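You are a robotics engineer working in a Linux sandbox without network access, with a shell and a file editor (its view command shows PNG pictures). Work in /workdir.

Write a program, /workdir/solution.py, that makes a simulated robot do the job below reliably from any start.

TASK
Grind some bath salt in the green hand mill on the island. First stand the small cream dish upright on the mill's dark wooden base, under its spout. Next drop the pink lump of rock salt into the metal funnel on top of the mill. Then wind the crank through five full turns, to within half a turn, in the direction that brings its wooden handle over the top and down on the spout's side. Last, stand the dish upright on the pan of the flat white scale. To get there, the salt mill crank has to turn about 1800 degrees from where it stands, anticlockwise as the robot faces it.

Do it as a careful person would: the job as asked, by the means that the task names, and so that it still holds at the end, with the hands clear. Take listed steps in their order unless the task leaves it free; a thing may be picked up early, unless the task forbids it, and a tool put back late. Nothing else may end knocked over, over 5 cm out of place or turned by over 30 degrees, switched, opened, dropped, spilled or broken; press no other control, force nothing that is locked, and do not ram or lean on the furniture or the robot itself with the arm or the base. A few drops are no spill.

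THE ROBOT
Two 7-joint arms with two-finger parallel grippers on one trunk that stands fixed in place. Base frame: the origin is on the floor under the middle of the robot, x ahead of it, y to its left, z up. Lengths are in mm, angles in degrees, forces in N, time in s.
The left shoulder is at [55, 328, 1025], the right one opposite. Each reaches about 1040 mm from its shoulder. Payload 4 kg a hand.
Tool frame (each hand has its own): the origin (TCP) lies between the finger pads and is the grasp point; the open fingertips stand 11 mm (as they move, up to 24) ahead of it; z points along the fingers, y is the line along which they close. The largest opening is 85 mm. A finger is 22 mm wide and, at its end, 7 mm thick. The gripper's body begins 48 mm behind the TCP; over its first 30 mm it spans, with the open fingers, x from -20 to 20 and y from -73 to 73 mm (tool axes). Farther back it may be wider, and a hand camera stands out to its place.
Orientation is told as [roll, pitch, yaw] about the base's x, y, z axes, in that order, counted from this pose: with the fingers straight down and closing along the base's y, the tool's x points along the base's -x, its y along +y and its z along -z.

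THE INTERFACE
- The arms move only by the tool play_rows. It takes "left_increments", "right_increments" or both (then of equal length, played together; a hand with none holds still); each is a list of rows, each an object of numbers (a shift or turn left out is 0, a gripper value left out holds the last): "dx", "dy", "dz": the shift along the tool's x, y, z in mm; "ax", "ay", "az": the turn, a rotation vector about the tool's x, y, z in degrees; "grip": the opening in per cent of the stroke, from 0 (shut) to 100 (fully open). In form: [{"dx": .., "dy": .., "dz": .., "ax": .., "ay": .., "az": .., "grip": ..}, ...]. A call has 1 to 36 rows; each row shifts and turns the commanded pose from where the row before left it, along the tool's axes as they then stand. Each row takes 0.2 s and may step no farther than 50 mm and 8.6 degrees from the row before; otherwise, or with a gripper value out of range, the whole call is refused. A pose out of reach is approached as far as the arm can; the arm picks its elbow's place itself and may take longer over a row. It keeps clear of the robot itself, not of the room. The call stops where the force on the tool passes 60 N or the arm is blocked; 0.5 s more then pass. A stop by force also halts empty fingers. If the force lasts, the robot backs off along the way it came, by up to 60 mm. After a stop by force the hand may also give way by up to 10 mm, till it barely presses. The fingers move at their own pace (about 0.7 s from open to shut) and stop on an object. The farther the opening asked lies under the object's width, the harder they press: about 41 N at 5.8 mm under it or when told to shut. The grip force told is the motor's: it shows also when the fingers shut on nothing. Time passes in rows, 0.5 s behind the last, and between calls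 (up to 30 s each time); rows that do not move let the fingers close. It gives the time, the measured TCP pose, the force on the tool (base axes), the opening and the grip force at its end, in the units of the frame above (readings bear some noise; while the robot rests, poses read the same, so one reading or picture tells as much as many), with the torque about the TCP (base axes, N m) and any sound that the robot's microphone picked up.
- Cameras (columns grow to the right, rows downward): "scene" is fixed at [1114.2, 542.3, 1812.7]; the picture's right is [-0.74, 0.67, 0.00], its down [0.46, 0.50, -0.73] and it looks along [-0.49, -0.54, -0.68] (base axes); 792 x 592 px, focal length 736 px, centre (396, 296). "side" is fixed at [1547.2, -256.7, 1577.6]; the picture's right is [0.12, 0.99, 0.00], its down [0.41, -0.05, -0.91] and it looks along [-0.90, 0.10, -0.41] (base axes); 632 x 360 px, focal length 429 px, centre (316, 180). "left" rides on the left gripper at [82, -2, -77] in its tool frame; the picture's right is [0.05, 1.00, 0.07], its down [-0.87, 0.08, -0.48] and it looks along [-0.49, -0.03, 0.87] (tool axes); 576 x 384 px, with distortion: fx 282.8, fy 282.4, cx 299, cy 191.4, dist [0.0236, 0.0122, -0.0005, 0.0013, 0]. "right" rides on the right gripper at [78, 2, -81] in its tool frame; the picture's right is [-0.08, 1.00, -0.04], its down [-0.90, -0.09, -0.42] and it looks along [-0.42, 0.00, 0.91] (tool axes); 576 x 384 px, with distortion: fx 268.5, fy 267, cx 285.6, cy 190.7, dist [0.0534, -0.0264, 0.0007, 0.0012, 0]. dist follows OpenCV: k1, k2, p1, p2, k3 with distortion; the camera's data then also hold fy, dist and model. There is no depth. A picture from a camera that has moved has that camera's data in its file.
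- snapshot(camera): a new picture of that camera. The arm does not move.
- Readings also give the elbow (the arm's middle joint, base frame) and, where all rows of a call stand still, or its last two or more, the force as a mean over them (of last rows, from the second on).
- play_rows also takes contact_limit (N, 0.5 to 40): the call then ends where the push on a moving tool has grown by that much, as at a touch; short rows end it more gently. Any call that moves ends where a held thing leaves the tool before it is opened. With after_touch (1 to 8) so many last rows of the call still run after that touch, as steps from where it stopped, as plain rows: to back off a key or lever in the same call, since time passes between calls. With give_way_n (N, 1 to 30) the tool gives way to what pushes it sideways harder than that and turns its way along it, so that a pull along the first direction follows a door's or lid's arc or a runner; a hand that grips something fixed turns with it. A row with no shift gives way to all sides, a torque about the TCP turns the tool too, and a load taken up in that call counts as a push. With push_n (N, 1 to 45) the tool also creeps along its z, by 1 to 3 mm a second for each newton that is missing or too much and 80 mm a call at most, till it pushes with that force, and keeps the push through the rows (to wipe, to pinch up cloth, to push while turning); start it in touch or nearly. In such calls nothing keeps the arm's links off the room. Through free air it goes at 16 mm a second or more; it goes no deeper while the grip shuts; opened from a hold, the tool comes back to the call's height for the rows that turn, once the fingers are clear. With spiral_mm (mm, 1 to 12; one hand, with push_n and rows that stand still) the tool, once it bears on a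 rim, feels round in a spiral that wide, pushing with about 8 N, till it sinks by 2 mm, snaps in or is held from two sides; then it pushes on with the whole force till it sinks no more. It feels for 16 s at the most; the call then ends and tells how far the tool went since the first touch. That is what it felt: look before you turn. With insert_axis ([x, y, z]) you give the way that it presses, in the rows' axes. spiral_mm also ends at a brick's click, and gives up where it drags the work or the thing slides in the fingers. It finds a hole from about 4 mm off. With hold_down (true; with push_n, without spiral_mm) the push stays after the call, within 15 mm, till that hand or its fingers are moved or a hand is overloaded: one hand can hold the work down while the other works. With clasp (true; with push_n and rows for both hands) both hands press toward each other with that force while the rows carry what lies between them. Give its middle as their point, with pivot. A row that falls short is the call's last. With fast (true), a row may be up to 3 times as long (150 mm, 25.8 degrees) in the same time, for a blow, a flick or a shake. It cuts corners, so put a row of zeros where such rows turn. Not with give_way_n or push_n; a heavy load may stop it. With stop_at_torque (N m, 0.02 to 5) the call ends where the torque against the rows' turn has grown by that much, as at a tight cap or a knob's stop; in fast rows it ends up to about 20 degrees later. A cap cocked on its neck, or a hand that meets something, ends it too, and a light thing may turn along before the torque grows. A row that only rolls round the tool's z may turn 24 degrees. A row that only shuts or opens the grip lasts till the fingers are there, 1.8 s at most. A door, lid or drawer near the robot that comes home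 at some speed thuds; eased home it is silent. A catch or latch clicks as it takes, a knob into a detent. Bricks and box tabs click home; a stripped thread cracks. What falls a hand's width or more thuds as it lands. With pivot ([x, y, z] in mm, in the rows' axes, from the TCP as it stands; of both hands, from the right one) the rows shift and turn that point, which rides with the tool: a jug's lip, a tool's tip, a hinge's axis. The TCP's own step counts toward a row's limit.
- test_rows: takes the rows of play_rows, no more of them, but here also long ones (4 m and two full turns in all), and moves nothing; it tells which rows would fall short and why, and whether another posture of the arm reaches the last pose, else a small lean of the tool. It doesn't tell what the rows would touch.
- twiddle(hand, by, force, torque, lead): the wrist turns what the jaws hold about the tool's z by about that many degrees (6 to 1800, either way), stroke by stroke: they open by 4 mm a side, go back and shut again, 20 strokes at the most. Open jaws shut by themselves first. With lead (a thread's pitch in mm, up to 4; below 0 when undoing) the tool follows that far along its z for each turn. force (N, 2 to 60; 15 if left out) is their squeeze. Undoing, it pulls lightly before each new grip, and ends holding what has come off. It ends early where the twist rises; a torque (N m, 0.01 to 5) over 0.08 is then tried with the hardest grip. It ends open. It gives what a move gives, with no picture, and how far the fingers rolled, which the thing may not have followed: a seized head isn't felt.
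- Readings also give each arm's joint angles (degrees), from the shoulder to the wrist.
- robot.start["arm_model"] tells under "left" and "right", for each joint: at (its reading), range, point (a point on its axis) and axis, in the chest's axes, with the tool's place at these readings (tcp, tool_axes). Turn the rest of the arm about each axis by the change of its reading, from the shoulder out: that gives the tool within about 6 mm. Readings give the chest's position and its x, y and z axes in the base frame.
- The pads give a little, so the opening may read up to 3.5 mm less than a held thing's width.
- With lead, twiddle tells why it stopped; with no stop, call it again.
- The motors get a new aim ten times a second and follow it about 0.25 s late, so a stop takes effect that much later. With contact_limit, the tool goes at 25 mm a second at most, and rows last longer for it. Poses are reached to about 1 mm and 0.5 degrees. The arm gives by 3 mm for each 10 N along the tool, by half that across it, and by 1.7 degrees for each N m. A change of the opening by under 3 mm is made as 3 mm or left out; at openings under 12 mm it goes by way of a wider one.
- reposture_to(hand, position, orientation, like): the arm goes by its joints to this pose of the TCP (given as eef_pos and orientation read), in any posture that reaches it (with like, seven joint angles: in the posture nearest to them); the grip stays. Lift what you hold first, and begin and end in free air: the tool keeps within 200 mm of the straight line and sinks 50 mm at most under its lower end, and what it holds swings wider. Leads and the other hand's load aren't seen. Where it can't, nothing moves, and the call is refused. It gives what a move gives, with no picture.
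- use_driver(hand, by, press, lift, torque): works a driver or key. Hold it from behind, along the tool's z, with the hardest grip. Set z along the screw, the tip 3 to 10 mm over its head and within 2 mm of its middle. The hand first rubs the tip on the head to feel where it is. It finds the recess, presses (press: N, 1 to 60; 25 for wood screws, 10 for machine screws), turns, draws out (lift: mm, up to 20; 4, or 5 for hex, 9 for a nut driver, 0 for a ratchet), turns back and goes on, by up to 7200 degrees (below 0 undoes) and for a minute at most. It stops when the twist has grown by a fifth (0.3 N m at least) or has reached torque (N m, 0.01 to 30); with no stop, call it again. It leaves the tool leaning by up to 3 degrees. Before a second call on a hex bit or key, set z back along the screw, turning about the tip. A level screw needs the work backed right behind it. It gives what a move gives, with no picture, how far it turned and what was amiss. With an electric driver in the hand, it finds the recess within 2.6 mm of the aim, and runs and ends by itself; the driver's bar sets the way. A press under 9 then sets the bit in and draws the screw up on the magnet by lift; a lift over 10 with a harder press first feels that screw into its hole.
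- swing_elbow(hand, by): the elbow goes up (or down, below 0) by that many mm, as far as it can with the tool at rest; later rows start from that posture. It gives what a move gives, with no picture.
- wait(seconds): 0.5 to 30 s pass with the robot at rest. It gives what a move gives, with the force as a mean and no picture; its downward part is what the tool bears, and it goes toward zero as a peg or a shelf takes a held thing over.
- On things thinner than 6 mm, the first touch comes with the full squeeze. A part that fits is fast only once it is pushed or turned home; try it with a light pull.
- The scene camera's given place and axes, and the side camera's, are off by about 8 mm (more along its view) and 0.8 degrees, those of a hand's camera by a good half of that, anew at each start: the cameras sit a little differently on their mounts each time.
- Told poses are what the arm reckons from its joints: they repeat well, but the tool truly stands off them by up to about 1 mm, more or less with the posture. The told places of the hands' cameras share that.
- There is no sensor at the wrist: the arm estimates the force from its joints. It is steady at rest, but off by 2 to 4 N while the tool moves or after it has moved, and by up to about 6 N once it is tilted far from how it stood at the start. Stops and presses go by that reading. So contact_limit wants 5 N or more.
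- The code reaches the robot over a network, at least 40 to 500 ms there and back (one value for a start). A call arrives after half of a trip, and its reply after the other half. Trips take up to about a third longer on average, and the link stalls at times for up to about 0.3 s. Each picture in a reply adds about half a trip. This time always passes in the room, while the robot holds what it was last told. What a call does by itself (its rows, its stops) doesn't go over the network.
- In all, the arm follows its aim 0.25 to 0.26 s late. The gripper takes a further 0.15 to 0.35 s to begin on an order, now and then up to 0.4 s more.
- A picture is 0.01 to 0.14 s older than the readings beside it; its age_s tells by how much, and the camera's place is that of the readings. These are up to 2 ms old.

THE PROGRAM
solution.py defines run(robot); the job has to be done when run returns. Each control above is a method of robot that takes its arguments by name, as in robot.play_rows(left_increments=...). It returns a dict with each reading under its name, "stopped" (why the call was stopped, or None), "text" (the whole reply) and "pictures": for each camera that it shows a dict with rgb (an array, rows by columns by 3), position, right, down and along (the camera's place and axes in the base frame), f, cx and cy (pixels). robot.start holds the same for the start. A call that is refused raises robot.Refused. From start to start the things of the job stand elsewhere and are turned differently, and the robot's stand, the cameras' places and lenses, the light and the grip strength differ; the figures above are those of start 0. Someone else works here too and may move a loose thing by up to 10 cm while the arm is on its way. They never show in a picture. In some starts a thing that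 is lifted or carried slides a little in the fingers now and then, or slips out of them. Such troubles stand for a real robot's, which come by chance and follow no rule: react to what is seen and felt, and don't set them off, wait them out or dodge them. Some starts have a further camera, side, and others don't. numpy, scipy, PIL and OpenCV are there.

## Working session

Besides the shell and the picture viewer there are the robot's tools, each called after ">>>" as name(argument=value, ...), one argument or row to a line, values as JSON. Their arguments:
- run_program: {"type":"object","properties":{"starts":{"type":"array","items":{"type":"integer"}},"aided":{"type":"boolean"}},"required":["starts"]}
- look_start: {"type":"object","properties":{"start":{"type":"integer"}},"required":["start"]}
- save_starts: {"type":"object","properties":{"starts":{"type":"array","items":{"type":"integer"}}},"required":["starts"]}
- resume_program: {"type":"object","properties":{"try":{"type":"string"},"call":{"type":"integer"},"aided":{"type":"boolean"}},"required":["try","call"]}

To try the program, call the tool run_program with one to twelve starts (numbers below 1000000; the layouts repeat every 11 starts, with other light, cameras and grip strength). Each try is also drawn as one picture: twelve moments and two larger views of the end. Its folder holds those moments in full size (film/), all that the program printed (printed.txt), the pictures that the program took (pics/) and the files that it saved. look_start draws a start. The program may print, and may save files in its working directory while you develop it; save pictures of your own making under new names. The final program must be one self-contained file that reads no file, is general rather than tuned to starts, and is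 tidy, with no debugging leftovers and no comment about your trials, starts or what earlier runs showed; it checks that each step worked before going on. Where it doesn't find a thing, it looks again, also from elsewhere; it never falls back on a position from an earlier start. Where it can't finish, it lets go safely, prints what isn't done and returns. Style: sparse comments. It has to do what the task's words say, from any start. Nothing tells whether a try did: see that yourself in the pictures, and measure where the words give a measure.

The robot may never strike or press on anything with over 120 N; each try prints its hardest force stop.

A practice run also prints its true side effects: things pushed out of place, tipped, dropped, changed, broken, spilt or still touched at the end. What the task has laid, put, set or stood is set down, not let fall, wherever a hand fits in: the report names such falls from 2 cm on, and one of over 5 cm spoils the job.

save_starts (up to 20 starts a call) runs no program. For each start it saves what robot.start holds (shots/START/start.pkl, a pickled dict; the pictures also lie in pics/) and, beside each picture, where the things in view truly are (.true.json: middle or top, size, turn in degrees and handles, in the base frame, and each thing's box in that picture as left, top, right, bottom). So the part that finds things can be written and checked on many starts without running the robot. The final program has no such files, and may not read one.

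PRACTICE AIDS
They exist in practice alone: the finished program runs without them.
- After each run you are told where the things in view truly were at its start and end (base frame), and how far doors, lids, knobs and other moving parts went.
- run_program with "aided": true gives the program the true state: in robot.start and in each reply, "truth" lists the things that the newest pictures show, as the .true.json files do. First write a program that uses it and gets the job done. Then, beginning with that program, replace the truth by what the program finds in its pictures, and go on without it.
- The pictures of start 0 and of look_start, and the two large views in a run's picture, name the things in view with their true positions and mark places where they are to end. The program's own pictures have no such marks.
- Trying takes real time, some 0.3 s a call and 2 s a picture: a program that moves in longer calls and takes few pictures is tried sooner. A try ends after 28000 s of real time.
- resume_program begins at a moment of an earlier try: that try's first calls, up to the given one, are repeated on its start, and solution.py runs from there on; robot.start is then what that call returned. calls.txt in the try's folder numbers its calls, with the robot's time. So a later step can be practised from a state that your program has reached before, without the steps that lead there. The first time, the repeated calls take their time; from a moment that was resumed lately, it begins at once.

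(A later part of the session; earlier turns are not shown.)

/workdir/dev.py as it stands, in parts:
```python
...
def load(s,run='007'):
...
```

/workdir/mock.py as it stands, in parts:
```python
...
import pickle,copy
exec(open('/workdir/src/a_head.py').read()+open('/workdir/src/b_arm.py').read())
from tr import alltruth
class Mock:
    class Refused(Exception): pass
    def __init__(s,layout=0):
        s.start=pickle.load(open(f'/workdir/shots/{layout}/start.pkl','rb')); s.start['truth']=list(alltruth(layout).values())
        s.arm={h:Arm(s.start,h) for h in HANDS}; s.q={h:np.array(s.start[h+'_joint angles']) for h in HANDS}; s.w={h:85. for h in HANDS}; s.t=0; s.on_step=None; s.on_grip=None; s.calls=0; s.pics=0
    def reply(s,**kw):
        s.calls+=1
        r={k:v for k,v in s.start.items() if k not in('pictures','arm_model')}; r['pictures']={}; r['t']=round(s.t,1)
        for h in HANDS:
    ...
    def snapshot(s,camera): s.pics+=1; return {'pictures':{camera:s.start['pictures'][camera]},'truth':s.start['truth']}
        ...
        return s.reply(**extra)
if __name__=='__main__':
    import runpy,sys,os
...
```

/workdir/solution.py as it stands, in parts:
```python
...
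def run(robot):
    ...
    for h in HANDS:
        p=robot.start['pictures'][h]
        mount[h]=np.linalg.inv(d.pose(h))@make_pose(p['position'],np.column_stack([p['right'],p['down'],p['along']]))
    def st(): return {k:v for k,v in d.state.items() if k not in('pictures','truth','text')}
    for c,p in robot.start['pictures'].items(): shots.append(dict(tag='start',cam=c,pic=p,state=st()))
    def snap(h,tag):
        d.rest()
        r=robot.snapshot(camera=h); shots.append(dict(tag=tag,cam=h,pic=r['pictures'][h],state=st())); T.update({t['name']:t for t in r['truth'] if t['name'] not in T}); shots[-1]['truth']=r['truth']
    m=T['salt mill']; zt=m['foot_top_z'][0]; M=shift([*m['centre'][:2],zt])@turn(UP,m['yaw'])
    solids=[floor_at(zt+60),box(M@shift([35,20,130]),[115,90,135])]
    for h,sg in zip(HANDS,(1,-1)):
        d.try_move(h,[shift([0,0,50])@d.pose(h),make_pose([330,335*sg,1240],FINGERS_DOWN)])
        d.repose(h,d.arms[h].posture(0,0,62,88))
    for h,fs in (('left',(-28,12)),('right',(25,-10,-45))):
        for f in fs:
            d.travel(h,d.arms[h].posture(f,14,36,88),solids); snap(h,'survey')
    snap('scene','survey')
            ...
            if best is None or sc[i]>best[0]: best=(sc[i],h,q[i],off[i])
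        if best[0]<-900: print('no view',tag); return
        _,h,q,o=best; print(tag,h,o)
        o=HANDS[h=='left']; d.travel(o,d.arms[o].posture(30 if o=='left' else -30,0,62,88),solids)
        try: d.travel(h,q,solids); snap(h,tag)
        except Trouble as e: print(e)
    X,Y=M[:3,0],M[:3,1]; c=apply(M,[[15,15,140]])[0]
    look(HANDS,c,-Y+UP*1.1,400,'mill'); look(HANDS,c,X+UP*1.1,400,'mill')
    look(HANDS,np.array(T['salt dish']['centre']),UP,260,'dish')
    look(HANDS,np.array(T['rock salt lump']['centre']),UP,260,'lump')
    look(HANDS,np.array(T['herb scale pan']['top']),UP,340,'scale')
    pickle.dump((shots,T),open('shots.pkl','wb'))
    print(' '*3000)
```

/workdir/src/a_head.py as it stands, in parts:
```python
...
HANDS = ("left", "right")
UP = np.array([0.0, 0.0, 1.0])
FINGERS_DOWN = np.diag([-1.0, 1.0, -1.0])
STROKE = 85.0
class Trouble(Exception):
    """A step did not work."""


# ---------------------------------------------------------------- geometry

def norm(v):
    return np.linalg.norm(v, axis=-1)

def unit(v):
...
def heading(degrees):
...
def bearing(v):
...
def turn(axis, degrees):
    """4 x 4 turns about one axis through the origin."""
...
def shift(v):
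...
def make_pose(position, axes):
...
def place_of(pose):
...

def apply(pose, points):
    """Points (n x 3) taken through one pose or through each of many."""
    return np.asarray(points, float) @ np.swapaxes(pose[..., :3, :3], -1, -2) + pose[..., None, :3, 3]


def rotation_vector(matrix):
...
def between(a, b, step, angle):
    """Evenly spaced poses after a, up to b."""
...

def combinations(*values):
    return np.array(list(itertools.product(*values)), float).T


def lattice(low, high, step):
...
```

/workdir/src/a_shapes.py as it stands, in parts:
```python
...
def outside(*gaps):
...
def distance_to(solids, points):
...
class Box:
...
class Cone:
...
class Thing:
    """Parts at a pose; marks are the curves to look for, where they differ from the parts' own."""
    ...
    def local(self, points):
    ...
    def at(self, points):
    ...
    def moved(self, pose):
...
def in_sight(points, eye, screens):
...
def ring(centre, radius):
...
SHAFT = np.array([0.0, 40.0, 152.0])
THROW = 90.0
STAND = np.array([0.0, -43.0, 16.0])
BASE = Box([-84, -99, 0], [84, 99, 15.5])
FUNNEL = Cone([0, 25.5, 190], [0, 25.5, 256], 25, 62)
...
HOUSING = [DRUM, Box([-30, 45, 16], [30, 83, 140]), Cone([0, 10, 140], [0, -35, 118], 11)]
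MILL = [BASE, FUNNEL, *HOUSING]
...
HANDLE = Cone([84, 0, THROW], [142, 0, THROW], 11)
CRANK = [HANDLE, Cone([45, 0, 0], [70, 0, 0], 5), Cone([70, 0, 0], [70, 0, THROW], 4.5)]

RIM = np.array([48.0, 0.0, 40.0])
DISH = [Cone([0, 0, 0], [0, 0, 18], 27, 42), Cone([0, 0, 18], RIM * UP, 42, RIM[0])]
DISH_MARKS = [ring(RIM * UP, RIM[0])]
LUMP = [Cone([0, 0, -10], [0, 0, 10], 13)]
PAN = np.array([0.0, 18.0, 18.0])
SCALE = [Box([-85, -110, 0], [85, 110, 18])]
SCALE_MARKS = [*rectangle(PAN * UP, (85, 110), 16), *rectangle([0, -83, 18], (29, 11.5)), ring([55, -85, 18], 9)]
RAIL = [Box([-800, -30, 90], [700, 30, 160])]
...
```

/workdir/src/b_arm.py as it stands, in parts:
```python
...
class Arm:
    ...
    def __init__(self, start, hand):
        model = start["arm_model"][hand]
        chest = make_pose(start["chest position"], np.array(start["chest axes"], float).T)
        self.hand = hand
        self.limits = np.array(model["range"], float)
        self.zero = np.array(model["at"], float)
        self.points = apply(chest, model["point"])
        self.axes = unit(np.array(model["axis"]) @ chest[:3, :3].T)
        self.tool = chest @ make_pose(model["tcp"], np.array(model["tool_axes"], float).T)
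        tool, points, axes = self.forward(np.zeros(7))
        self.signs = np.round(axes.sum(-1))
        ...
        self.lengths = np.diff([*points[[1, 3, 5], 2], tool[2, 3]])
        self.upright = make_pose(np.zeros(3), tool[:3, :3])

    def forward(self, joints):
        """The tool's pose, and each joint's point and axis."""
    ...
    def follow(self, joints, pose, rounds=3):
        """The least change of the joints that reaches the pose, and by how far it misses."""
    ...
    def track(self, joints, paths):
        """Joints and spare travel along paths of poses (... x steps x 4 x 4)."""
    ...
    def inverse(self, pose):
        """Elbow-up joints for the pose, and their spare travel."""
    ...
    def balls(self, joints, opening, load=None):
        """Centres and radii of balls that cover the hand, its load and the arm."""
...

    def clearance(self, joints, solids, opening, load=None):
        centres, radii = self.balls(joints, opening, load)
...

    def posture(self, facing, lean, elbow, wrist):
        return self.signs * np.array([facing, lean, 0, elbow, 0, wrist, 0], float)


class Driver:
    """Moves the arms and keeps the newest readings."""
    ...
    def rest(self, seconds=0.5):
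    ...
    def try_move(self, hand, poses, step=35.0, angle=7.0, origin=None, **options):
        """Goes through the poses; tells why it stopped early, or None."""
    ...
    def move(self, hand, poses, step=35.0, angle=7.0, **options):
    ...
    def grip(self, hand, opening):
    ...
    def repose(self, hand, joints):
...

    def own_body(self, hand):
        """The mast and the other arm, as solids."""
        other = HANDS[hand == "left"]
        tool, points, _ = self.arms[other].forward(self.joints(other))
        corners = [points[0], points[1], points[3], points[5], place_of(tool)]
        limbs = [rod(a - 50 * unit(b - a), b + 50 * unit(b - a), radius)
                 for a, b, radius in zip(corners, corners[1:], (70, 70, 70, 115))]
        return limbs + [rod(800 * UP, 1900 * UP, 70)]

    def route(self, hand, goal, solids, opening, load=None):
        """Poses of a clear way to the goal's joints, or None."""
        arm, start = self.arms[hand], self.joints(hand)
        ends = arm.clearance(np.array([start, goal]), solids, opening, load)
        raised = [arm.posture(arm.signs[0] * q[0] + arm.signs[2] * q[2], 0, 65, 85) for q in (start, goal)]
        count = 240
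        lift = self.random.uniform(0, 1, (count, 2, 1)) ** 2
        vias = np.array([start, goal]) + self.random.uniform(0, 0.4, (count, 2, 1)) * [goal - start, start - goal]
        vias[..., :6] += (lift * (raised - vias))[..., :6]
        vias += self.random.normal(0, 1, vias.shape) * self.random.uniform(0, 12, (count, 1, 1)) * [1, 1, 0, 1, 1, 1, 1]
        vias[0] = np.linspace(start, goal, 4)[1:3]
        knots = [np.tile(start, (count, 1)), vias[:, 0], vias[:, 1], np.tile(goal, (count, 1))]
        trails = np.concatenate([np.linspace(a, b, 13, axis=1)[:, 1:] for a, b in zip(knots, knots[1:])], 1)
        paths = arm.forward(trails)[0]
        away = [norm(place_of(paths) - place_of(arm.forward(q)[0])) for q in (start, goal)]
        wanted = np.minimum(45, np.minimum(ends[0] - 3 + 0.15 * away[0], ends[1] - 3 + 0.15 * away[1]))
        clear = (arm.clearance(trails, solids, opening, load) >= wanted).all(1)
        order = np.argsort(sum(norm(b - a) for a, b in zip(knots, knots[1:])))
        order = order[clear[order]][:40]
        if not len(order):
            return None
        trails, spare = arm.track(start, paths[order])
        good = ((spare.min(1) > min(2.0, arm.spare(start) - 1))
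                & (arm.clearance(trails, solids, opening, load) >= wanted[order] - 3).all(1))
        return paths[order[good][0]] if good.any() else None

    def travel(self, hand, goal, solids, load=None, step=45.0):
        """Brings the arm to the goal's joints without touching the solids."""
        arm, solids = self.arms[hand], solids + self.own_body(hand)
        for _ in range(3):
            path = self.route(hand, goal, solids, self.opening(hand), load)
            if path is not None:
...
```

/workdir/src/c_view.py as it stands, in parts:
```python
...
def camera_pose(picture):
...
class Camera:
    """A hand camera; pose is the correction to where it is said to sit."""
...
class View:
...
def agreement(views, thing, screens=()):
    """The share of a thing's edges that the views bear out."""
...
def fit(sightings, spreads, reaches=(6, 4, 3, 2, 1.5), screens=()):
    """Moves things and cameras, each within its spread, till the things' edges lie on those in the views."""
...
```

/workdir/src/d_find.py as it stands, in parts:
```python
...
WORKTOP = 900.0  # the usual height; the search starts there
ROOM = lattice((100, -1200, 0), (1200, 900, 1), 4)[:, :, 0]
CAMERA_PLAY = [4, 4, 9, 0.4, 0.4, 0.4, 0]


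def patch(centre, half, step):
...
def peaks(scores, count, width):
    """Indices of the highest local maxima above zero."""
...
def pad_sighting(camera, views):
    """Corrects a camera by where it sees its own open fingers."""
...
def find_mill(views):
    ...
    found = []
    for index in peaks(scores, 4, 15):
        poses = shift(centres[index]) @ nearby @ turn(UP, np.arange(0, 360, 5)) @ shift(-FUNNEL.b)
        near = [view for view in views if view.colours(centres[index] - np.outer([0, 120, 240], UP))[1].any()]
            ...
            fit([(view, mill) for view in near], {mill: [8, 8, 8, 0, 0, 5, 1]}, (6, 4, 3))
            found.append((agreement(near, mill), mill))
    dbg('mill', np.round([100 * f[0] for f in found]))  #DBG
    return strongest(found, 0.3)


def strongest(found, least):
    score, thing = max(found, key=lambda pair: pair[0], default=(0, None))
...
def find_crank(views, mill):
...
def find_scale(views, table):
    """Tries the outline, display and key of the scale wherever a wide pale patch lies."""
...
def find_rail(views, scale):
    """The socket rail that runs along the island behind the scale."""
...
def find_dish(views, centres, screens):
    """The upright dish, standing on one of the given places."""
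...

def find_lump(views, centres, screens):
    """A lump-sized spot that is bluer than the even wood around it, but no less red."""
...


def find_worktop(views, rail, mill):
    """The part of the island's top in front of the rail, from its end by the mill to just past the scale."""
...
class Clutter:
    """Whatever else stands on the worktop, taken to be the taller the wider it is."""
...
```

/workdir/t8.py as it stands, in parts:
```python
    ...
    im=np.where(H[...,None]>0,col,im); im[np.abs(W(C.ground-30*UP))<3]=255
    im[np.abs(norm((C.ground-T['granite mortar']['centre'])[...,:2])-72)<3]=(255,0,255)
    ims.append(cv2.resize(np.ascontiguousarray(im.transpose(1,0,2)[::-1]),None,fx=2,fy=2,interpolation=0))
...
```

```bash
cd /workdir; python3 - <<'E'
s=open('src/b_arm.py').read()
i=s.index('    def clearance('); j=s.index('    def posture(')
s=s[:i]+'''    def gaps(self, joints, solids, opening, load=None):
        centres, radii = self.balls(joints, opening, load)
        return distance_to(solids, centres) - radii

'''+s[j:]
i=s.index('    def own_body')
s=s[:i]+'''    def own_body(self, hand):
        """The mast and the other arm, which is parked."""
        other = self.arms[HANDS[hand == "left"]]
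        tool, points, _ = other.forward(other.parked)
        corners = [points[0], points[1], points[3], points[5], place_of(tool)]
        limbs = [Cone(a - 50 * unit(b - a), b + 50 * unit(b - a), radius)
                 for a, b, radius in zip(corners, corners[1:], (70, 70, 70, 115))]
        return limbs + [Cone(800 * UP, 1900 * UP, 70)]

    def strain(self, hand, poses, solids, opening, load=None):
        """Joints for tool poses, and a cost that grows near joint ends and solids; infinite where it can't be done."""
        arm = self.arms[hand]
        joints, spare = arm.inverse(poses)
        cost, reached = np.full(spare.shape, np.inf), spare > 3
        gaps = arm.gaps(joints[reached], solids + self.own_body(hand), opening, load)
        crowding = np.sqrt(np.exp(-np.maximum(gaps, 0) / 6).sum(-1))
        cost[reached] = np.where(gaps.min(-1) > 2, 40 / spare[reached] + 6 * crowding, np.inf)
        return joints, cost

    def first_clear(self, hand, start, paths, solids, opening, load, room):
        """The first path of tool poses that the arm can follow; near its ends it may leave less room."""
        arm = self.arms[hand]
        for batch in np.array_split(paths, len(paths) // 40 + 1) if len(paths) else []:
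            trails, spare = arm.track(start, batch)
            good = (spare.min(1) > min(2.0, arm.spare(start) - 1)) & self.roomy(hand, trails, solids, opening, load, room)
            if good.any():
                return batch[good.argmax()]
        return None

    def roomy(self, hand, trails, solids, opening, load, room):
        centres, radii = self.arms[hand].balls(trails, opening, load)
        gaps = distance_to(solids + self.own_body(hand), centres) - radii
        least = gaps.min(-1, keepdims=True)
        first, last = (least[:, [i]] - 2 + 0.12 * norm(centres - centres[:, [i]]) for i in (0, -1))
        return (gaps >= np.minimum(room, np.minimum(first, last))).all((1, 2)) & (least[:, -1, 0] > 0)

    def run_along(self, hand, path, step, **options):
        kept = [self.pose(hand)]
        for pose, after in zip(path[:-1], path[1:]):
            if len(between(kept[-1], after, step, 7.5)) > 1:
                kept.append(pose)
        self.move(hand, [*kept[1:], path[-1]], step, 7.5, **options)

    def travel(self, hand, goal, solids):
        """Brings the empty hand to the goal's joints without touching the solids."""
        arm, start, opening, count = self.arms[hand], self.joints(hand), self.opening(hand), 80
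        raised = [arm.posture(arm.signs[0] * q[0] + arm.signs[2] * q[2], 0, 65, 85) for q in (start, goal)]
        for room in (45, 45, 45, 35, 35, 25, 25, 15, 15):
            vias = [start, goal] + self.random.uniform(0, 0.4, (count, 2, 1)) * [goal - start, start - goal]
            vias[..., :6] += (self.random.uniform(0, 1, (count, 2, 1)) ** 2 * (raised - vias))[..., :6]
            vias += self.random.normal(0, self.random.uniform(0, 12, (count, 1, 1)), vias.shape) * [1, 1, 0, 1, 1, 1, 1]
            vias[0] = np.linspace(start, goal, 4)[1:3]
            trails = through(start, vias, goal)
            trails = trails[np.argsort(norm(np.diff(trails, axis=1)).sum(1))]
            paths = arm.forward(trails[self.roomy(hand, trails, solids, opening, None, room)])[0]
            path = self.first_clear(hand, start, paths, solids, opening, None, room - 3)
            if path is not None:
                return self.run_along(hand, path, 45)
        raise Trouble(f"there is no clear way for the {hand} arm")

    def park(self, hand, solids):
        parked = self.arms[hand].parked
        if np.abs(self.joints(hand) - parked).max() > 10:
            self.travel(hand, parked, solids)
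        if np.abs(self.joints(hand) - parked).max() > 10:
            self.repose(hand, parked)

    def go(self, hand, goal, solids):
        self.park(HANDS[hand == "left"], solids)
        self.travel(hand, goal, solids)

    def carry_path(self, hand, start, hold, goals, solids, worktop):
        """Tool poses that take a held thing, low and over the worktop, to one of the goal poses."""
        count = 200
        origin = self.arms[hand].forward(start)[0] @ hold.pose
        for room in (22, 16, 10):
            rank = self.random.integers(len(goals), size=count)
            a, b = place_of(origin), place_of(goals[rank])
            shares = np.sort(np.clip(self.random.uniform([-0.3, 0.1, 0.7], [0.3, 0.9, 1.3], (count, 3)), 0, 1))
            vias = a + shares[..., None] * (b - a)[:, None]
            vias[..., :2] += self.random.normal(0, self.random.uniform(0, 110, (count, 1, 1)), (count, 3, 2))
            top = np.maximum(a[2], b[:, 2:]) + self.random.uniform(0, 130, (count, 1))
            vias[..., 2] += np.clip(self.random.uniform(-0.5, 1.5, (count, 3)), 0, 1) * (top - vias[..., 2])
            trails = through(np.append(a, 0), np.dstack([vias, shares]), np.column_stack([b, np.ones(count)]))
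            places, spins = trails[..., :3], rotation_vector(goals[rank] @ np.linalg.inv(origin))
            axes = np.array([turn(spin, norm(spin) * share) @ origin for spin, share in zip(spins, trails[..., 3])])
            paths = make_pose(places, axes[..., :3, :3]) @ np.linalg.inv(hold.pose)
            height = worktop.local(places)[..., 2]
            risk = 1 + height / 100 + 10 * (worktop(places - (height[..., None] + 30) * UP) > -25)
            cost = (norm(np.diff(places, axis=1)) * risk[:, 1:]).sum(1) + 60 * rank + norm(spins)
            path = self.first_clear(hand, start, paths[np.argsort(cost)], solids, hold.opening, hold.balls, room)
            if path is not None:
                return path
        return None


class Hold:
    """How a thing sits in the hand."""

    def __init__(self, pose, opening, balls):
        self.pose, self.opening = pose, opening
        self.balls = np.column_stack([apply(pose, balls[:, :3]), balls[:, 3]])


'''
s=s.replace('''        self.upright = make_pose(np.zeros(3), tool[:3, :3])
''','''        self.upright = make_pose(np.zeros(3), tool[:3, :3])
        self.parked = self.posture(40 if hand == "left" else -40, 0, 62, 88)
''')
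open('src/b_arm.py','w').write(s)
s=open('src/a_head.py').read()
s=s.replace('''def combinations''','''def through(start, vias, end):
    """Broken lines from the start through each row of vias to the end."""
    knots = np.broadcast_arrays(start, *np.swapaxes(vias, 0, 1), end)
    legs = [np.linspace(a, b, 12, endpoint=False, axis=1) for a, b in zip(knots, knots[1:])]
    return np.concatenate([*legs, knots[-1][:, None]], 1)


def combinations''')
open('src/a_head.py','w').write(s)

s=open('src/d_find.py').read()
s=s.replace('''    for index in peaks(scores, 4, 15):
        poses = shift(centres[index]) @ nearby''','''    for index in peaks(scores, 14, 15):
        poses = shift(centres[index]) @ nearby''')
s=s.replace('''            found.append((agreement(near, mill), mill))
''','''            found.append((agreement(near, mill), mill))
        if strongest(found, 0.44):
            break
''')
s=s.replace("return strongest(found, 0.3)\n\n\ndef strongest","return strongest(found, 0.36)\n\n\ndef strongest")
s=s.replace('CAMERA_PLAY = [4, 4, 9, 0.4, 0.4, 0.4, 0]\n','')
s=s.replace('''def find_lump(''','''def find_held_dish(view, dish, tool):
    """The dish in the fingers, where it may have slid or swung."""
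    x, z, swing = combinations(range(-16, 17, 2), range(-6, 15, 2), range(-30, 31, 2))
    pinch = tool @ shift(12 * UP)
    poses = pinch @ shift(np.column_stack([x, 0 * x, z])) @ turn([0, 1, 0], swing) @ np.linalg.inv(pinch) @ dish.pose
    support = view.support([dish.size * DISH_MARKS[0]], poses) * (1 - np.abs(swing) / 200 - np.abs(z) / 100)
    held = dish.moved(poses[support.argmax()])
    fit([(view, held)], {held: [2, 2, 2, 2, 2, 0, 0]}, (4, 3, 2))
    dbg('held', round(agreement([view], held), 2), held.place - dish.place, 'tilt', round(tilt_of(held.pose), 1))  #DBG
    return strongest([(agreement([view], held), held)], 0.25)


def find_lump(''')
open('src/d_find.py','w').write(s)
s=open('src/a_head.py').read()
s=s.replace('''def apply(''','''def tilt_of(pose):
    return np.degrees(np.arccos(np.clip(pose[..., 2, 2], -1, 1)))


def apply(''')
open('src/a_head.py','w').write(s)
E
cat > src/e_scene.py <<'E'
# ---------------------------------------------------------------- the island

class Scene:
    """What is known of the island and its things, and the looking that keeps it current."""

    def __init__(self, driver):
        self.driver = driver
        self.cameras = {hand: Camera(driver.state["pictures"][hand], driver.pose(hand)) for hand in HANDS}
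        self.views = []
        self.fixed = [Box([300, -2000, 0], [2000, 2000, WORKTOP + 280])]
        self.mill = self.crank = self.scale = self.dish = self.lump = self.worktop = self.clutter = None

    def solids(self, *without):
        known = [self.mill, self.crank, self.scale, self.dish, self.lump, self.clutter, *self.fixed]
        return [solid for solid in known if solid and solid not in without]

    def snap(self, hand):
        self.driver.rest()
        picture = self.driver.robot.snapshot(camera=hand)["pictures"][hand]
        self.views.append(View(self.cameras[hand], picture["rgb"], camera_pose(picture), self.driver.opening(hand)))
        dbg_view(self, hand, picture)  #DBG
        return self.views[-1]

    def look(self, target, distance, side=UP, hands=HANDS):
        """A view of the target from as near to that side as a hand gets, in a list; none if no hand gets there."""
        azimuth, slope, roll, farther = combinations(range(0, 360, 20), range(4, 55, 10), range(-90, 91, 30), (1, 1.3))
        eyes = (shift(target) @ turn(UP, azimuth) @ turn([0, 1, 0], slope) @ shift(np.outer(farther * distance, UP))
                @ turn([1, 1, 0], 180) @ turn(UP, roll) @ turn([1, 0, 0], -7))
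        off = np.degrees(np.arccos(unit(place_of(eyes) - target) @ unit(side))) + 60 * (farther - 1)
        spots = ring(target + 5 * UP, 25)[::6]
        off += 60 * np.mean([~in_sight(spot + 0 * place_of(eyes), place_of(eyes), [self.mill]) for spot in spots], 0)
        wide = [lambda points: distance_to(self.solids(), points) - 30]
        options = []
        for hand in hands:
            joints, cost = self.driver.strain(hand, eyes @ np.linalg.inv(self.cameras[hand].mount), wide, STROKE)
            cost = cost + off / 4 + np.abs(joints - self.driver.joints(hand)).sum(-1) / 80
            options += [(cost[i], hand, joints[i]) for i in np.argsort(cost)[:20:7] if np.isfinite(cost[i])]
        for _, hand, joints in sorted(options, key=lambda option: option[0]):
            try:
                self.driver.go(hand, joints, self.solids())
            except NoWay:
                continue
            if self.driver.opening(hand) < STROKE - 5:
                self.driver.grip(hand, STROKE)
            return [self.snap(hand)]
        return []

    def sweep(self, facings, lean, elbow):
        views = []
        for hand, sign in zip(HANDS, (1, -1)):
            for facing in facings:
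                self.driver.go(hand, self.driver.arms[hand].posture(sign * facing, lean, elbow, 88), self.solids())
                views.append(self.snap(hand))
        return views

    def explore(self):
        """Corrects the cameras and finds everything."""
        self.sweep((40, 5, -28), 14, 36)
        pads = [pad_sighting(camera, [view for view in self.views if view.camera is camera])
                for camera in self.cameras.values()]
        for facings, lean, elbow in (((), 0, 0), ((60, 22, -12), 22, 28), ((50, 15, -20, -45), 5, 40)):
            self.sweep(facings, lean, elbow)
            self.mill = self.mill or find_mill(self.views)
            self.scale = self.mill and find_scale(self.views, self.mill.place[2])
            if self.scale:
                break
        else:
            raise Trouble(f"the {'scale' if self.mill else 'mill'} is not to be seen")
        self.map_island()
        for hand in HANDS[::-1]:
            self.look_at_mill([hand])
        self.look(self.scale.at(PAN - [60, 0, 0]), 360)
        spreads = {camera: [3, 3, 3, 0.4, 0.4, 0.4, 0] for camera in self.cameras.values()}
        spreads.update({thing: [5, 5, 5, 0, 0, 2, 1.5] for thing in (self.mill, self.scale)})
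        fit(pads + list(itertools.product(self.views, (self.mill, self.scale))), spreads, (6, 4, 3, 3, 2, 2, 1.5), [self.mill])
        self.map_island()
        self.crank = find_crank(self.views[-5:], self.mill)
        self.dish = find_dish(self.views, self.ground(), [self.mill])
        self.locate_dish()
        self.lump = find_lump(self.views, self.ground(), [self.mill, self.dish])
        self.locate_lump()
        self.fixed.pop()
        self.clutter = Clutter(self.views, self.worktop, self.solids(*self.fixed))
        dbg_scene(self)  #DBG

    def map_island(self):
        """The top, the rail and the appliances behind it and past the scale; last, a layer for things not yet mapped."""
        rail = find_rail(self.views, self.scale)
        rail.pose[2, 3] = self.mill.place[2]
        self.worktop = find_worktop(self.views, rail, self.mill)
        (left, front, _), (right, back, _) = self.worktop.parts[0].ends
        blocks = [(left, front, -4), (left, back, 162), (0, back - 45, 162), (left + 400, 70, 400),
                  (right + 10, front, 160), (right + 380, front, 260), (left, front, 85)]
        self.fixed = [Thing([Box([x, y, -900], [2000, 2000, top])], rail.pose) for x, y, top in blocks]
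        self.crank = self.crank or Thing([SWEEP], self.mill.pose @ shift(SHAFT))

    def ground(self, near=None, half=0):
        """A grid of places on whatever would bear a thing there: all over the worktop, or near a point."""
        low, high = self.worktop.parts[0].ends
        places = self.worktop.at(lattice(low, high, 3)[:, :, 0]) if near is None else patch(near, half, 3)
        places[..., 2] = self.worktop.place[2]
        for thing, top in ((self.mill, STAND[2]), (self.scale, PAN[2])):
            places[thing(places + 8 * UP) < 0, 2] += thing.size * top
        return places

    def look_at_mill(self, hands=HANDS):
        sides = np.array([[0.2, -1, 1.1], [1, 0.4, 1.1]]) @ self.mill.pose[:3, :3].T
        return [view for side in sides for view in self.look(self.mill.at([15, 15, 140]), 400, side, hands)]

    def search(self, thing):
        """Views of where a thing last was, from several sides, and then of the whole worktop."""
        low, high = self.worktop.parts[0].ends * [1, 1, 0]
        if thing:
            yield self.look(thing.place, 270)
            for azimuth in (180, 90, 270):
                yield self.look(thing.place, 330, 1.2 * UP + heading(azimuth))
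        for x in np.linspace(low[0] + 130, high[0] - 200, 4):
            yield self.look(self.worktop.at([x, (low[1] + high[1]) / 2, 0]), 420)

    def spot_dish(self, views, places):
        dish = find_dish(views, places, [self.mill])
        self.dish = dish or self.dish
        return dish

    def locate_dish(self):
        if not any(views and self.spot_dish(views, self.ground()) for views in self.search(self.dish)):
            raise Trouble("the dish is not to be seen standing upright")

    def spot_lump(self, views, places):
        lump = find_lump(views, places, [self.mill, self.dish])
        self.lump = lump or self.lump
        return lump

    def locate_lump(self):
        if not any(views and self.spot_lump(views, self.ground()) for views in self.search(self.lump)):
            raise Trouble("the lump is not to be seen")

    def locate_mill(self, hands=HANDS):
        """Measures the mill and its crank anew."""
        views = self.look_at_mill(hands)
        for _ in range(3):
            mill = self.mill.moved(self.mill.pose)
            fit([(view, mill) for view in views], {mill: [5, 5, 0.5, 0, 0, 2, 0]})
            crank = agreement(views, mill) > 0.4 and find_crank(views, mill)
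            dbg('mill again', round(agreement(views, mill), 2), mill.place - self.mill.place)  #DBG
            if crank:
                self.mill, self.crank = mill, crank
                return
            views += self.look(self.mill.place, 550, 2 * UP + heading(120 * len(views)))
            self.mill = find_mill(views) or self.mill
        raise Trouble("the mill and its crank are not to be seen")


E
cat > src/f_job.py <<'E'
# ---------------------------------------------------------------- the job

TURNS = 5
BACK = shift(-55 * UP)
DOWN = make_pose(np.zeros(3), FINGERS_DOWN)
AZIMUTHS = turn(UP, np.arange(0, 360, 15))
DISH_OPENING, LUMP_OPENING, HANDLE_OPENING = 32, 48, 55
DISH_BALLS = np.array([(*place, 12) for radius, z in ((37, 29), (23, 12))
                       for place in radius * heading(np.arange(0, 360, 36)) + z * UP])
LUMP_HOLD = Hold(shift(16 * UP), 26, np.array([[0, 0, 0, 14.0]]))


def rim_pinch(lean, flip):
    """The tool in the dish's frame, with one finger inside its flared wall and one outside."""
    wall = shift([43.5, 0, 33]) @ turn([0, 1, 0], 12) @ turn(UP, -90) @ DOWN
    return wall @ turn([0, 1, 0], lean) @ turn(UP, flip) @ shift(-12 * UP)


LEANS, FLIPS = combinations(range(-60, 61, 15), (0, 180))
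PINCHES = rim_pinch(LEANS, FLIPS)


def ranked(cost, count):
    """Indices of the lowest finite costs."""
    order = np.argsort(cost, axis=None)[:count]
    return [np.unravel_index(i, cost.shape) for i in order if np.isfinite(cost.flat[i])]


class Job:
    def __init__(self, robot):
        self.driver = Driver(robot)
        self.scene = Scene(self.driver)
        self.loaded = None
        self.wound = 0.0

    def reach_cost(self, hand, poses, solids, opening):
        """Joints a little back from each pose, and the cost of going in from there."""
        joints, cost = self.driver.strain(hand, poses @ BACK, solids, opening)
        return joints, np.maximum(cost, self.driver.strain(hand, poses, solids, opening)[1])

    def come_to(self, hand, joints, opening):
        self.driver.grip(hand, opening)
        self.driver.go(hand, joints, self.scene.solids())
        return [self.scene.snap(hand)]

    def seize(self, hand, pose, squeeze, widths):
        """Goes in along the fingers, shuts them and checks that they hold something of that width."""
        driver = self.driver
        driver.move(hand, [pose @ BACK])
        self.loaded = hand
        if driver.try_move(hand, [pose], 5, contact_limit=10):
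            if norm(place_of(driver.pose(hand) - pose)) > 4:
                raise Trouble("the fingers met something on their way in")
            driver.move(hand, [driver.pose(hand) @ shift(-2 * UP)])
        driver.grip(hand, squeeze)
        self.check_hold(hand, widths)

    def check_hold(self, hand, widths):
        if not widths[0] < self.driver.opening(hand) < widths[1]:
            raise Trouble(f"the {hand} hand does not hold what it should")

    def release(self, hand, opening):
        self.driver.grip(hand, opening)
        self.loaded = None
        self.driver.move(hand, [self.driver.pose(hand) @ BACK], 12)

    def lower(self, hand, pose):
        """Lowers the load till it is borne, which should be at that pose."""
        for limit in (5, 6, 8):
            touched = self.driver.try_move(hand, [shift(-7 * UP) @ pose], 1.5, contact_limit=limit)
            if not touched or place_of(self.driver.pose(hand) - pose)[2] < 4:
                break
        dbg('lowered', place_of(self.driver.pose(hand) - pose), touched)  #DBG

    # The dish

    def pinch_costs(self, hand, place, solids):
        poses = shift(place) @ AZIMUTHS[:, None] @ PINCHES
        joints, cost = self.reach_cost(hand, poses, solids, DISH_OPENING)
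        return joints, cost + (LEANS / 35) ** 2 - poses[..., 2, 0]

    def dish_path(self, hand, joints, hold, goal, solids):
        ends = shift(goal) @ AZIMUTHS
        cost = self.reach_cost(hand, ends @ np.linalg.inv(hold.pose), solids, DISH_OPENING)[1]
        origin = self.driver.arms[hand].forward(joints)[0] @ hold.pose
        cost = cost + norm(rotation_vector(ends @ np.linalg.inv(origin))) / 60
        ends = np.array([shift(18 * UP) @ ends[i] for i in ranked(cost, 5)])
        return self.driver.carry_path(hand, joints, hold, ends, solids, self.scene.worktop) if len(ends) else None

    def plan_pinch(self, place, goal):
        """A hand, its joints and its pose in the dish's frame with which it can take the dish to the goal."""
        solids, options = self.scene.solids(self.scene.dish), []
        swing = norm(rotation_vector(AZIMUTHS[:, None] @ np.linalg.inv(AZIMUTHS)))
        for hand in HANDS:
            joints, here = self.pinch_costs(hand, place, solids)
            cost = here + (self.pinch_costs(hand, goal, solids)[1] + swing[..., None] / 60).min(1)
            options += [(cost[i], hand, joints[i], AZIMUTHS[i[0]] @ PINCHES[i[1]]) for i in ranked(cost, 16)[::4]]
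        for cost, hand, joints, pinch in sorted(options, key=lambda option: option[0]):
            lifted = self.driver.arms[hand].follow(joints, shift(place + 22 * UP) @ pinch)[0]
            if self.dish_path(hand, lifted, Hold(np.linalg.inv(pinch), 6, DISH_BALLS), goal, solids) is not None:
                dbg('pinch', hand, round(cost, 1), 'lean', round(180 - tilt_of(pinch)))  #DBG
                return hand, joints, pinch
        return None

    def halfway(self, goal):
        """A free place where the dish can stand between two grips, and the plan to get it there."""
        scene = self.scene
        places = scene.ground()[::8, ::8].reshape(-1, 3)
        room = np.minimum(distance_to([solid for solid in scene.solids(scene.dish, scene.fixed[0])], places + 12 * UP), 90)
        inland = np.max([scene.worktop(places - 30 * UP + step) for step in 60 * heading(np.arange(0, 360, 45))], 0) < 0
        stretch = np.max([norm(places - arm.shoulder) for arm in self.driver.arms.values()], 0)
        cost = np.where((room > 62) & inland & (norm(places - scene.dish.place) > 80), stretch - 3 * room, np.inf)
        for _ in range(5):
            for i in ranked(cost, 1):
                plan = self.plan_pinch(places[i], goal) and self.plan_pinch(scene.dish.place, places[i])
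                if plan:
                    return places[i], plan
                cost[norm(places - places[i]) < 80] = np.inf
        raise Trouble("neither hand can take the dish there")

    def held_dish(self, hand, pose):
        """Measures how the dish sits in the hand, given how it sat before."""
        self.check_hold(hand, (2, 14))
        view, tool = self.scene.snap(hand), self.driver.pose(hand)
        expected = self.scene.dish.moved(tool @ pose)
        self.scene.dish = find_held_dish(view, expected, tool) or expected
        return Hold(np.linalg.inv(tool) @ self.scene.dish.pose, 6, DISH_BALLS)

    def move_dish(self, goal):
        """Takes the dish to the goal, or to a place on the way."""
        driver, scene = self.driver, self.scene
        planned = scene.dish.place
        plan = self.plan_pinch(planned, goal)
        if not plan:
            goal, plan = self.halfway(goal)
        hand, joints, pinch = plan
        views = self.come_to(hand, joints, DISH_OPENING)
        if not scene.spot_dish(views, scene.ground(planned, 130)) or norm(scene.dish.place - planned) > 8:
            raise Trouble("the dish is no longer where it was")
        self.seize(hand, shift(scene.dish.place) @ pinch, 0, (2, 14))
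        driver.move(hand, [shift(22 * UP) @ driver.pose(hand)], 8)
        hold = self.held_dish(hand, np.linalg.inv(pinch))
        path = self.dish_path(hand, driver.joints(hand), hold, goal, scene.solids(scene.dish))
        if path is None:
            raise Trouble("there is no clear way for the dish")
        driver.run_along(hand, path, 25)
        hold = self.held_dish(hand, hold.pose)
        standing = shift(goal) @ turn(UP, bearing(scene.dish.pose[:3, 0]))
        driver.move(hand, [shift(10 * UP) @ standing @ np.linalg.inv(hold.pose)], 8, 3)
        self.lower(hand, standing @ np.linalg.inv(hold.pose))
        self.release(hand, DISH_OPENING)
        scene.dish = scene.dish.moved(standing)
        if not scene.spot_dish([scene.snap(hand)], scene.ground(goal, 40)):
            scene.locate_dish()

    def stand_dish(self, goal):
        for _ in range(4):
            if norm(self.scene.dish.place - goal) < 12:
                return
            self.move_dish(goal)
        raise Trouble("the dish does not come to stand in its place")

    # The lump

    def best_reach(self, poses, solids, opening, extra):
        """For each hand that reaches one of the poses: the cost, the joints and the pose."""
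        best = {}
        for hand in HANDS:
            joints, cost = self.reach_cost(hand, poses, solids, opening)
            best[hand] = [((cost + extra)[i], joints[i], poses[i]) for i in ranked(cost + extra, 30)]
        return best

    def move_lump(self):
        driver, scene = self.driver, self.scene
        planned, solids = scene.lump.place, scene.solids(scene.lump)
        azimuth, lean = combinations(range(0, 360, 15), range(-20, 21, 10))
        poses = shift(planned + np.outer(np.abs(lean) / 10, UP)) @ turn(UP, azimuth) @ turn([0, 1, 0], lean) @ DOWN
        picks = self.best_reach(poses @ shift(-17 * UP), solids, LUMP_OPENING, np.abs(lean) / 5)
        azimuth, lean, roll, height = combinations(range(0, 360, 30), range(5, 56, 10), range(-90, 91, 45), (-32, -20, -8))
        poses = (shift(scene.mill.at(FUNNEL.b + np.outer(height, UP))) @ turn(UP, azimuth) @ turn([0, 1, 0], lean)
                 @ DOWN @ turn(UP, roll) @ np.linalg.inv(LUMP_HOLD.pose))
        hollow = scene.solids(scene.lump, scene.mill) + [Thing([BASE, funnel_wall, *HOUSING], scene.mill.pose)]
        drops = self.best_reach(poses, hollow, 38, lean / 15 + height / 5)
        hands = [hand for hand in HANDS if picks[hand] and drops[hand]]
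        if not hands:
            raise Trouble("neither hand can take the lump to the funnel")
        hand = min(hands, key=lambda hand: picks[hand][0][0] + drops[hand][0][0])
        _, joints, pose = picks[hand][0]
        views = self.come_to(hand, joints, LUMP_OPENING)
        if not scene.spot_lump(views, scene.ground(planned, 130)) or norm(scene.lump.place - planned) > 8:
            raise Trouble("the lump is no longer where it was")
        self.seize(hand, shift(scene.lump.place - planned) @ pose, 10, (14, 34))
        driver.move(hand, [shift(30 * UP) @ driver.pose(hand)], 10)
        ends = np.array([pose @ BACK @ LUMP_HOLD.pose for _, _, pose in drops[hand][:6]])
        path = driver.carry_path(hand, driver.joints(hand), LUMP_HOLD, ends, hollow, scene.worktop)
        if path is None:
            raise Trouble("there is no clear way for the lump")
        self.check_hold(hand, (14, 34))
        driver.run_along(hand, path, 30)
        driver.move(hand, [path[-1] @ np.linalg.inv(BACK)], 5, contact_limit=10)
        self.check_hold(hand, (14, 34))
        self.release(hand, 38)
        scene.lump = None
        scene.snap(hand)

    # The crank

    def handle_at(self, angles):
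        crank = self.scene.crank
        return crank.at(apply(turn([1, 0, 0], angles), [HANDLE.b - [24, 0, 0]])[..., 0, :])

    def plan_crank(self):
        """A hand, its joints and its axes with which it can follow the handle all the way round."""
        scene, options = self.scene, []
        lean, roll, flip = combinations(range(20, 91, 10), range(-90, 91, 15), (0, 180))
        axes = (make_pose(np.zeros(3), scene.mill.pose[:3, :3]) @ turn([1, 0, 0], roll) @ turn([0, 1, 0], lean)
                @ DOWN @ turn(UP, flip) @ shift(-3 * UP))
        solids = scene.solids(scene.crank) + [Thing([Cone([65, 0, 0], [75, 0, 0], THROW + 6)], scene.crank.pose)]
        circle = shift(self.handle_at(np.arange(0, 360, 30)))[:, None] @ axes
        for hand in HANDS:
            joints, cost = self.reach_cost(hand, circle[0], solids, HANDLE_OPENING)
            cost = np.maximum(cost, self.driver.strain(hand, circle, solids, 22)[1].max(0)) - 0.5 * axes[:, 2, 0]
            options += [(cost[i], hand, joints[i], axes[i]) for i in ranked(cost, 1)]
            dbg('crank plan', hand, [(round(cost[i], 1), lean[i], roll[i], flip[i]) for i in ranked(cost, 1)])  #DBG
        if not options:
            raise Trouble("neither hand can follow the crank round")
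        return min(options, key=lambda option: option[0])[1:]

    def wind(self):
        driver, scene = self.driver, self.scene
        hand, joints, axes = self.plan_crank()
        self.come_to(hand, joints, HANDLE_OPENING)
        aim = shift(self.handle_at(0)) @ axes
        self.seize(hand, aim, 14, (17, 27))
        while self.wound < 360 * TURNS:
            angle = min(90, 360 * TURNS + 4 - self.wound)
            poses = shift(self.handle_at(np.linspace(0, angle, math.ceil(angle / 10) + 1)[1:])) @ axes
            driver.move(hand, poses, origin=aim)
            self.check_hold(hand, (17, 27))
            aim, self.wound = poses[-1], self.wound + angle
            scene.crank = scene.crank.moved(scene.crank.pose @ turn([1, 0, 0], angle))
        self.release(hand, HANDLE_OPENING)

    # The steps

    def get_ready(self):
        for hand, side in zip(HANDS, (1, -1)):
            raised = shift(50 * UP) @ self.driver.pose(hand)
            self.driver.try_move(hand, [raised, shift([330, 335 * side, max(1240, raised[2, 3])]) @ DOWN])
            self.driver.repose(hand, self.driver.arms[hand].posture(0, 0, 62, 88))
            self.driver.grip(hand, STROKE)
        self.scene.explore()

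    def dish_under_spout(self, again):
        if again:
            self.scene.locate_dish()
        self.stand_dish(self.scene.mill.at(STAND))

    def lump_in_funnel(self, again):
        if again:
            self.scene.locate_lump()
        self.move_lump()

    def five_turns(self, again):
        self.scene.look(self.scene.mill.at(FUNNEL.b), 220)  #DBG
        self.scene.locate_mill()
        self.wind()

    def dish_on_scale(self, again):
        self.scene.look(self.scene.mill.at(FUNNEL.b), 220)  #DBG
        self.scene.locate_mill()
        self.scene.locate_dish()
        self.stand_dish(self.scene.scale.at(PAN))

    def let_go(self):
        if self.loaded:
            self.release(self.loaded, 40)


def run(robot):
    job = Job(robot)
    try:
        job.get_ready()
        for step in (job.dish_under_spout, job.lump_in_funnel, job.five_turns, job.dish_on_scale):
            for attempt in range(4):
                try:
                    dbg('STEP', step.__name__, attempt)  #DBG
                    step(attempt)
                    break
                except Trouble as trouble:
                    print('TROUBLE', trouble)
                    job.let_go()
            else:
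                raise Trouble('gave up')
        for hand in HANDS:
            job.driver.park(hand, job.scene.solids())
    except Trouble as trouble:
        print('Not done:', trouble)
    except Exception:  #DBG
        import traceback; print(traceback.format_exc())  #DBG
    dbg_end(job)  #DBG
E
python3 - <<'E'
s=open('/workdir/src/a_head.py').read()
s=s.replace('''    """A step did not work."""
''','''    """A step did not work."""


class NoWay(Trouble):
    """No clear path was found, and nothing has moved."""
''')
open('/workdir/src/a_head.py','w').write(s)
s=open('/workdir/src/b_arm.py').read()
s=s.replace('raise Trouble(f"there is no clear way for the {hand} arm")','raise NoWay(f"there is no clear way for the {hand} arm")')
open('/workdir/src/b_arm.py','w').write(s)
s=open('/workdir/src/a_shapes.py').read()
s=s.replace('''
RIM = np''','''SWEEP = Cone([45, 0, 0], [142, 0, 0], THROW + 11)

RIM = np''')
s=s.rstrip()+'''


def funnel_wall(points):
    return np.maximum(FUNNEL(points), -2 - Cone(FUNNEL.a, 3 * FUNNEL.b - 2 * FUNNEL.a, 25, 136)(points))


'''
open('/workdir/src/a_shapes.py','w').write(s)
E
cat > src/dbg.py <<'E'


import pickle, time
np.set_printoptions(suppress=True, precision=1, linewidth=200, legacy='1.25')
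SHOTS=[]; T0=time.process_time()
def dbg(*a): print('[%d]'%(time.process_time()-T0),*a)
def dbg_state(d, h, n):
    L=d.state
    extra={k:v for k,v in L.items() if k not in d.robot.start and 'allow' not in k and k!='truth' and 'mean force' not in k}
    print('  ',L['t'],h[0].upper(),n,L[h+'_eef_pos'],'F',L[h+'_wrist_force'],'w',L[h+'_grip_width'],L[h+'_gripper_force'],'q',[round(x) for x in L[h+'_joint angles']],L['stopped'] or '',extra or '')
def dbg_things(s): return {n:(t.pose.copy(),t.size) for n in ('mill','crank','dish','lump','scale','worktop') if (t:=getattr(s,n))}
def dbg_view(s, hand, pic):
    import sys
    f=sys._getframe(2); names=[]
    while f and f.f_code.co_name!='run': names.append(f.f_code.co_name); f=f.f_back
    tag='/'.join(n for n in names[::-1] if n[0]!='<')
    print('   PIC',len(SHOTS),hand,tag)
    SHOTS.append(dict(tag=tag,cam=hand,pic=pic,tool=s.driver.pose(hand),opening=s.driver.opening(hand),things=dbg_things(s)))
def dbg_scene(s):
    for n,(p,k) in dbg_things(s).items(): print('SCENE',n,place_of(p),round(float(bearing(p[:3,0])),1),round(k,3),end='; ')
    print([place_of(c.pose) for c in s.cameras.values()], s.worktop and s.worktop.parts[0].ends[0])
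def dbg_end(job):
    dbg_scene(job.scene); dbg('END')
    pickle.dump((SHOTS,{h:c.pose for h,c in job.scene.cameras.items()}),open('shots.pkl','wb')); SHOTS.clear()
    print(' '*3000)
E
cat > build.sh <<'E'
cd /workdir/src; cat a_head.py a_shapes.py b_arm.py c_view.py d_find.py e_scene.py f_job.py > /tmp/all.py
if [ "$1" = final ]; then grep -v '#DBG' /tmp/all.py > ../solution.py; else cat /tmp/all.py dbg.py > ../solution.py; fi
cat /tmp/all.py dbg.py > ../devsol.py
E
cat > sim.py <<'E'
"""planner test: kinematic mock with perception replaced by truth"""
import sys,os,io,contextlib,time,pickle
import numpy as np
import devsol as S
from devsol import *
from tr import alltruth
src=open('/workdir/mock.py').read(); exec(src[src.index('class Mock'):src.index("if __name__")])
def tpose(t): return shift([*t['centre'][:2],t['foot_top_z'][0]])@turn(UP,t['yaw'])
def setup(n):
    l=n%11; T=pickle.load(open(f'/workdir/runs/007_start{22+l}/shots.pkl','rb'))[1]
    P={k:tpose(T[v]) for k,v in dict(mill='salt mill',dish='salt dish',lump='rock salt lump',scale='herb scale',mortar='granite mortar',pestle='granite pestle',tray='lump tray').items()}
    mk=lambda:dict(mill=Thing(MILL,P['mill']),dish=Thing(DISH,shift(place_of(P['dish'])),DISH_MARKS),lump=Thing(LUMP,shift(place_of(P['lump'])+10*UP)),scale=Thing(SCALE,P['scale'],SCALE_MARKS),
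        mortar=Thing([Cone([0,0,0],[0,0,80],82)],P['mortar']),pestle=Thing([Box([-78,-27,0],[78,27,50])],P['pestle']),tray=Thing([Box([-88,-68,0],[88,68,20])],P['tray']))
    if n>=11:
        rng=np.random.default_rng(n); P0=dict(P)
        while True:
            P.update(P0)
            for k,r,a in (('mill',40,15),('dish',100,0),('lump',100,0)): P[k]=shift(rng.uniform(0,r)*heading(rng.uniform(0,360)))@P[k]@turn(UP,rng.uniform(-a,a))
            W=mk(); ok=True
            for k,r in (('dish',60),('lump',28)):
                q=W['scale'].local(W[k].place); ok&=-790<q[0] and -170<q[1]<150 and min(float(t(W[k].place+z*UP)) for j,t in W.items() if j!=k for z in (0,10))>r
            ok&=W['scale'].local(W['mill'].place)[1]<125
            if ok: break
        c=place_of(P['dish']); G=shift(c+[*rng.uniform(-40,40,2),0])@turn(UP,rng.uniform(-10,10))@shift(-c)
        for k in P: P[k]=G@P[k]
    return mk()
def trial(n):
    W=setup(n); R=Mock(n%11); held={}; log=dict(gap=99,fall=[])
    rail=Thing(RAIL,W['scale'].pose@shift([0,240,0]))
    others=[W[k] for k in('mortar','pestle','tray')]
    class V:
        def __init__(s,camera,*a): s.camera=camera
    S.View=V; S.pad_sighting=lambda *a:None; S.fit=lambda *a,**k:None; S.agreement=lambda *a:.7
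    cp=lambda k:(lambda *a:W[k].moved(W[k].pose.copy()))
    S.find_mill,S.find_scale,S.find_dish,S.find_lump,S.find_held_dish=map(cp,('mill','scale','dish','lump','dish'))
    S.find_rail=lambda *a:rail; S.find_worktop=lambda *a:Thing([Box([-836,-450,-60],[125,-30,0])],rail.pose)
    S.find_crank=lambda *a:Thing(CRANK,W['mill'].pose@shift(SHAFT)); S.Clutter=lambda *a:(lambda p:distance_to(others,p))
    S.funnel_is_loaded=lambda *a:W['lump'].place[2]>W['mill'].place[2]+150
    S.dbg_view=lambda *a:None; S.dbg_end=lambda *a:None
    def on_grip(h):
        T=R.arm[h].forward(R.q[h])[0]
        if h in held and R.w[h]>28: k=held.pop(h)[0]; log['fall'].append((k[0]+h[0].upper(),round(W[k].place[2]-W['mill'].place[2]))); W['dish'].pose[2,3]+=7*(k=='dish')
        elif R.w[h]<20:
            p=apply(T,[[0,0,14]])[0]
            for k,w in (('dish',6),('lump',25)):
                if W[k](p)<2: held[h]=(k,np.linalg.inv(T)@W[k].pose); R.w[h]=w; return
            R.w[h]=21.6; log['fall'].append('c'+h[0].upper())
    def on_step(h):
        if h in held: W[held[h][0]].pose=R.arm[h].forward(R.q[h])[0]@held[h][1]
        g=R.arm[h].gaps(R.q[h],others+[Thing([BASE,funnel_wall,*HOUSING],W['mill'].pose),rail,W['scale']],R.w[h]).min(); log['gap']=min(log['gap'],round(g,1))
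    R.on_grip,R.on_step=on_grip,on_step
    out=io.StringIO(); t=time.time()
    with contextlib.redirect_stdout(out): S.run(R)
    out=out.getvalue(); open(f'/tmp/sim{n}.txt','w').write(out)
    print(n,'cpu',round(time.time()-t),'t',round(R.t),'calls',R.calls,'pics',R.pics,log,[l.split('] ')[1] for l in out.splitlines() if 'pinch' in l and l[0]=='['],flush=True)
    for l in sorted(set(l for l in out.splitlines() if l[0] not in ' [S' or 'File' in l)): print('    ',l[:200])
for n in sys.argv[1:]: trial(int(n))
E
export OMP_NUM_THREADS=1 OPENBLAS_NUM_THREADS=1; sh build.sh; python3 sim.py 0
```

```text
0 cpu 32 t 354 calls 154 pics 35 {'gap': 5.1, 'fall': [('dL', 9), ('lR', 246), 'cR', ('dL', -7), ('dR', 11)]} ['pinch left 7.1 lean 32', 'pinch right 7.3 lean 32', 'pinch left 7.6 lean 32', 'pinch right 7.3 lean 32']
```

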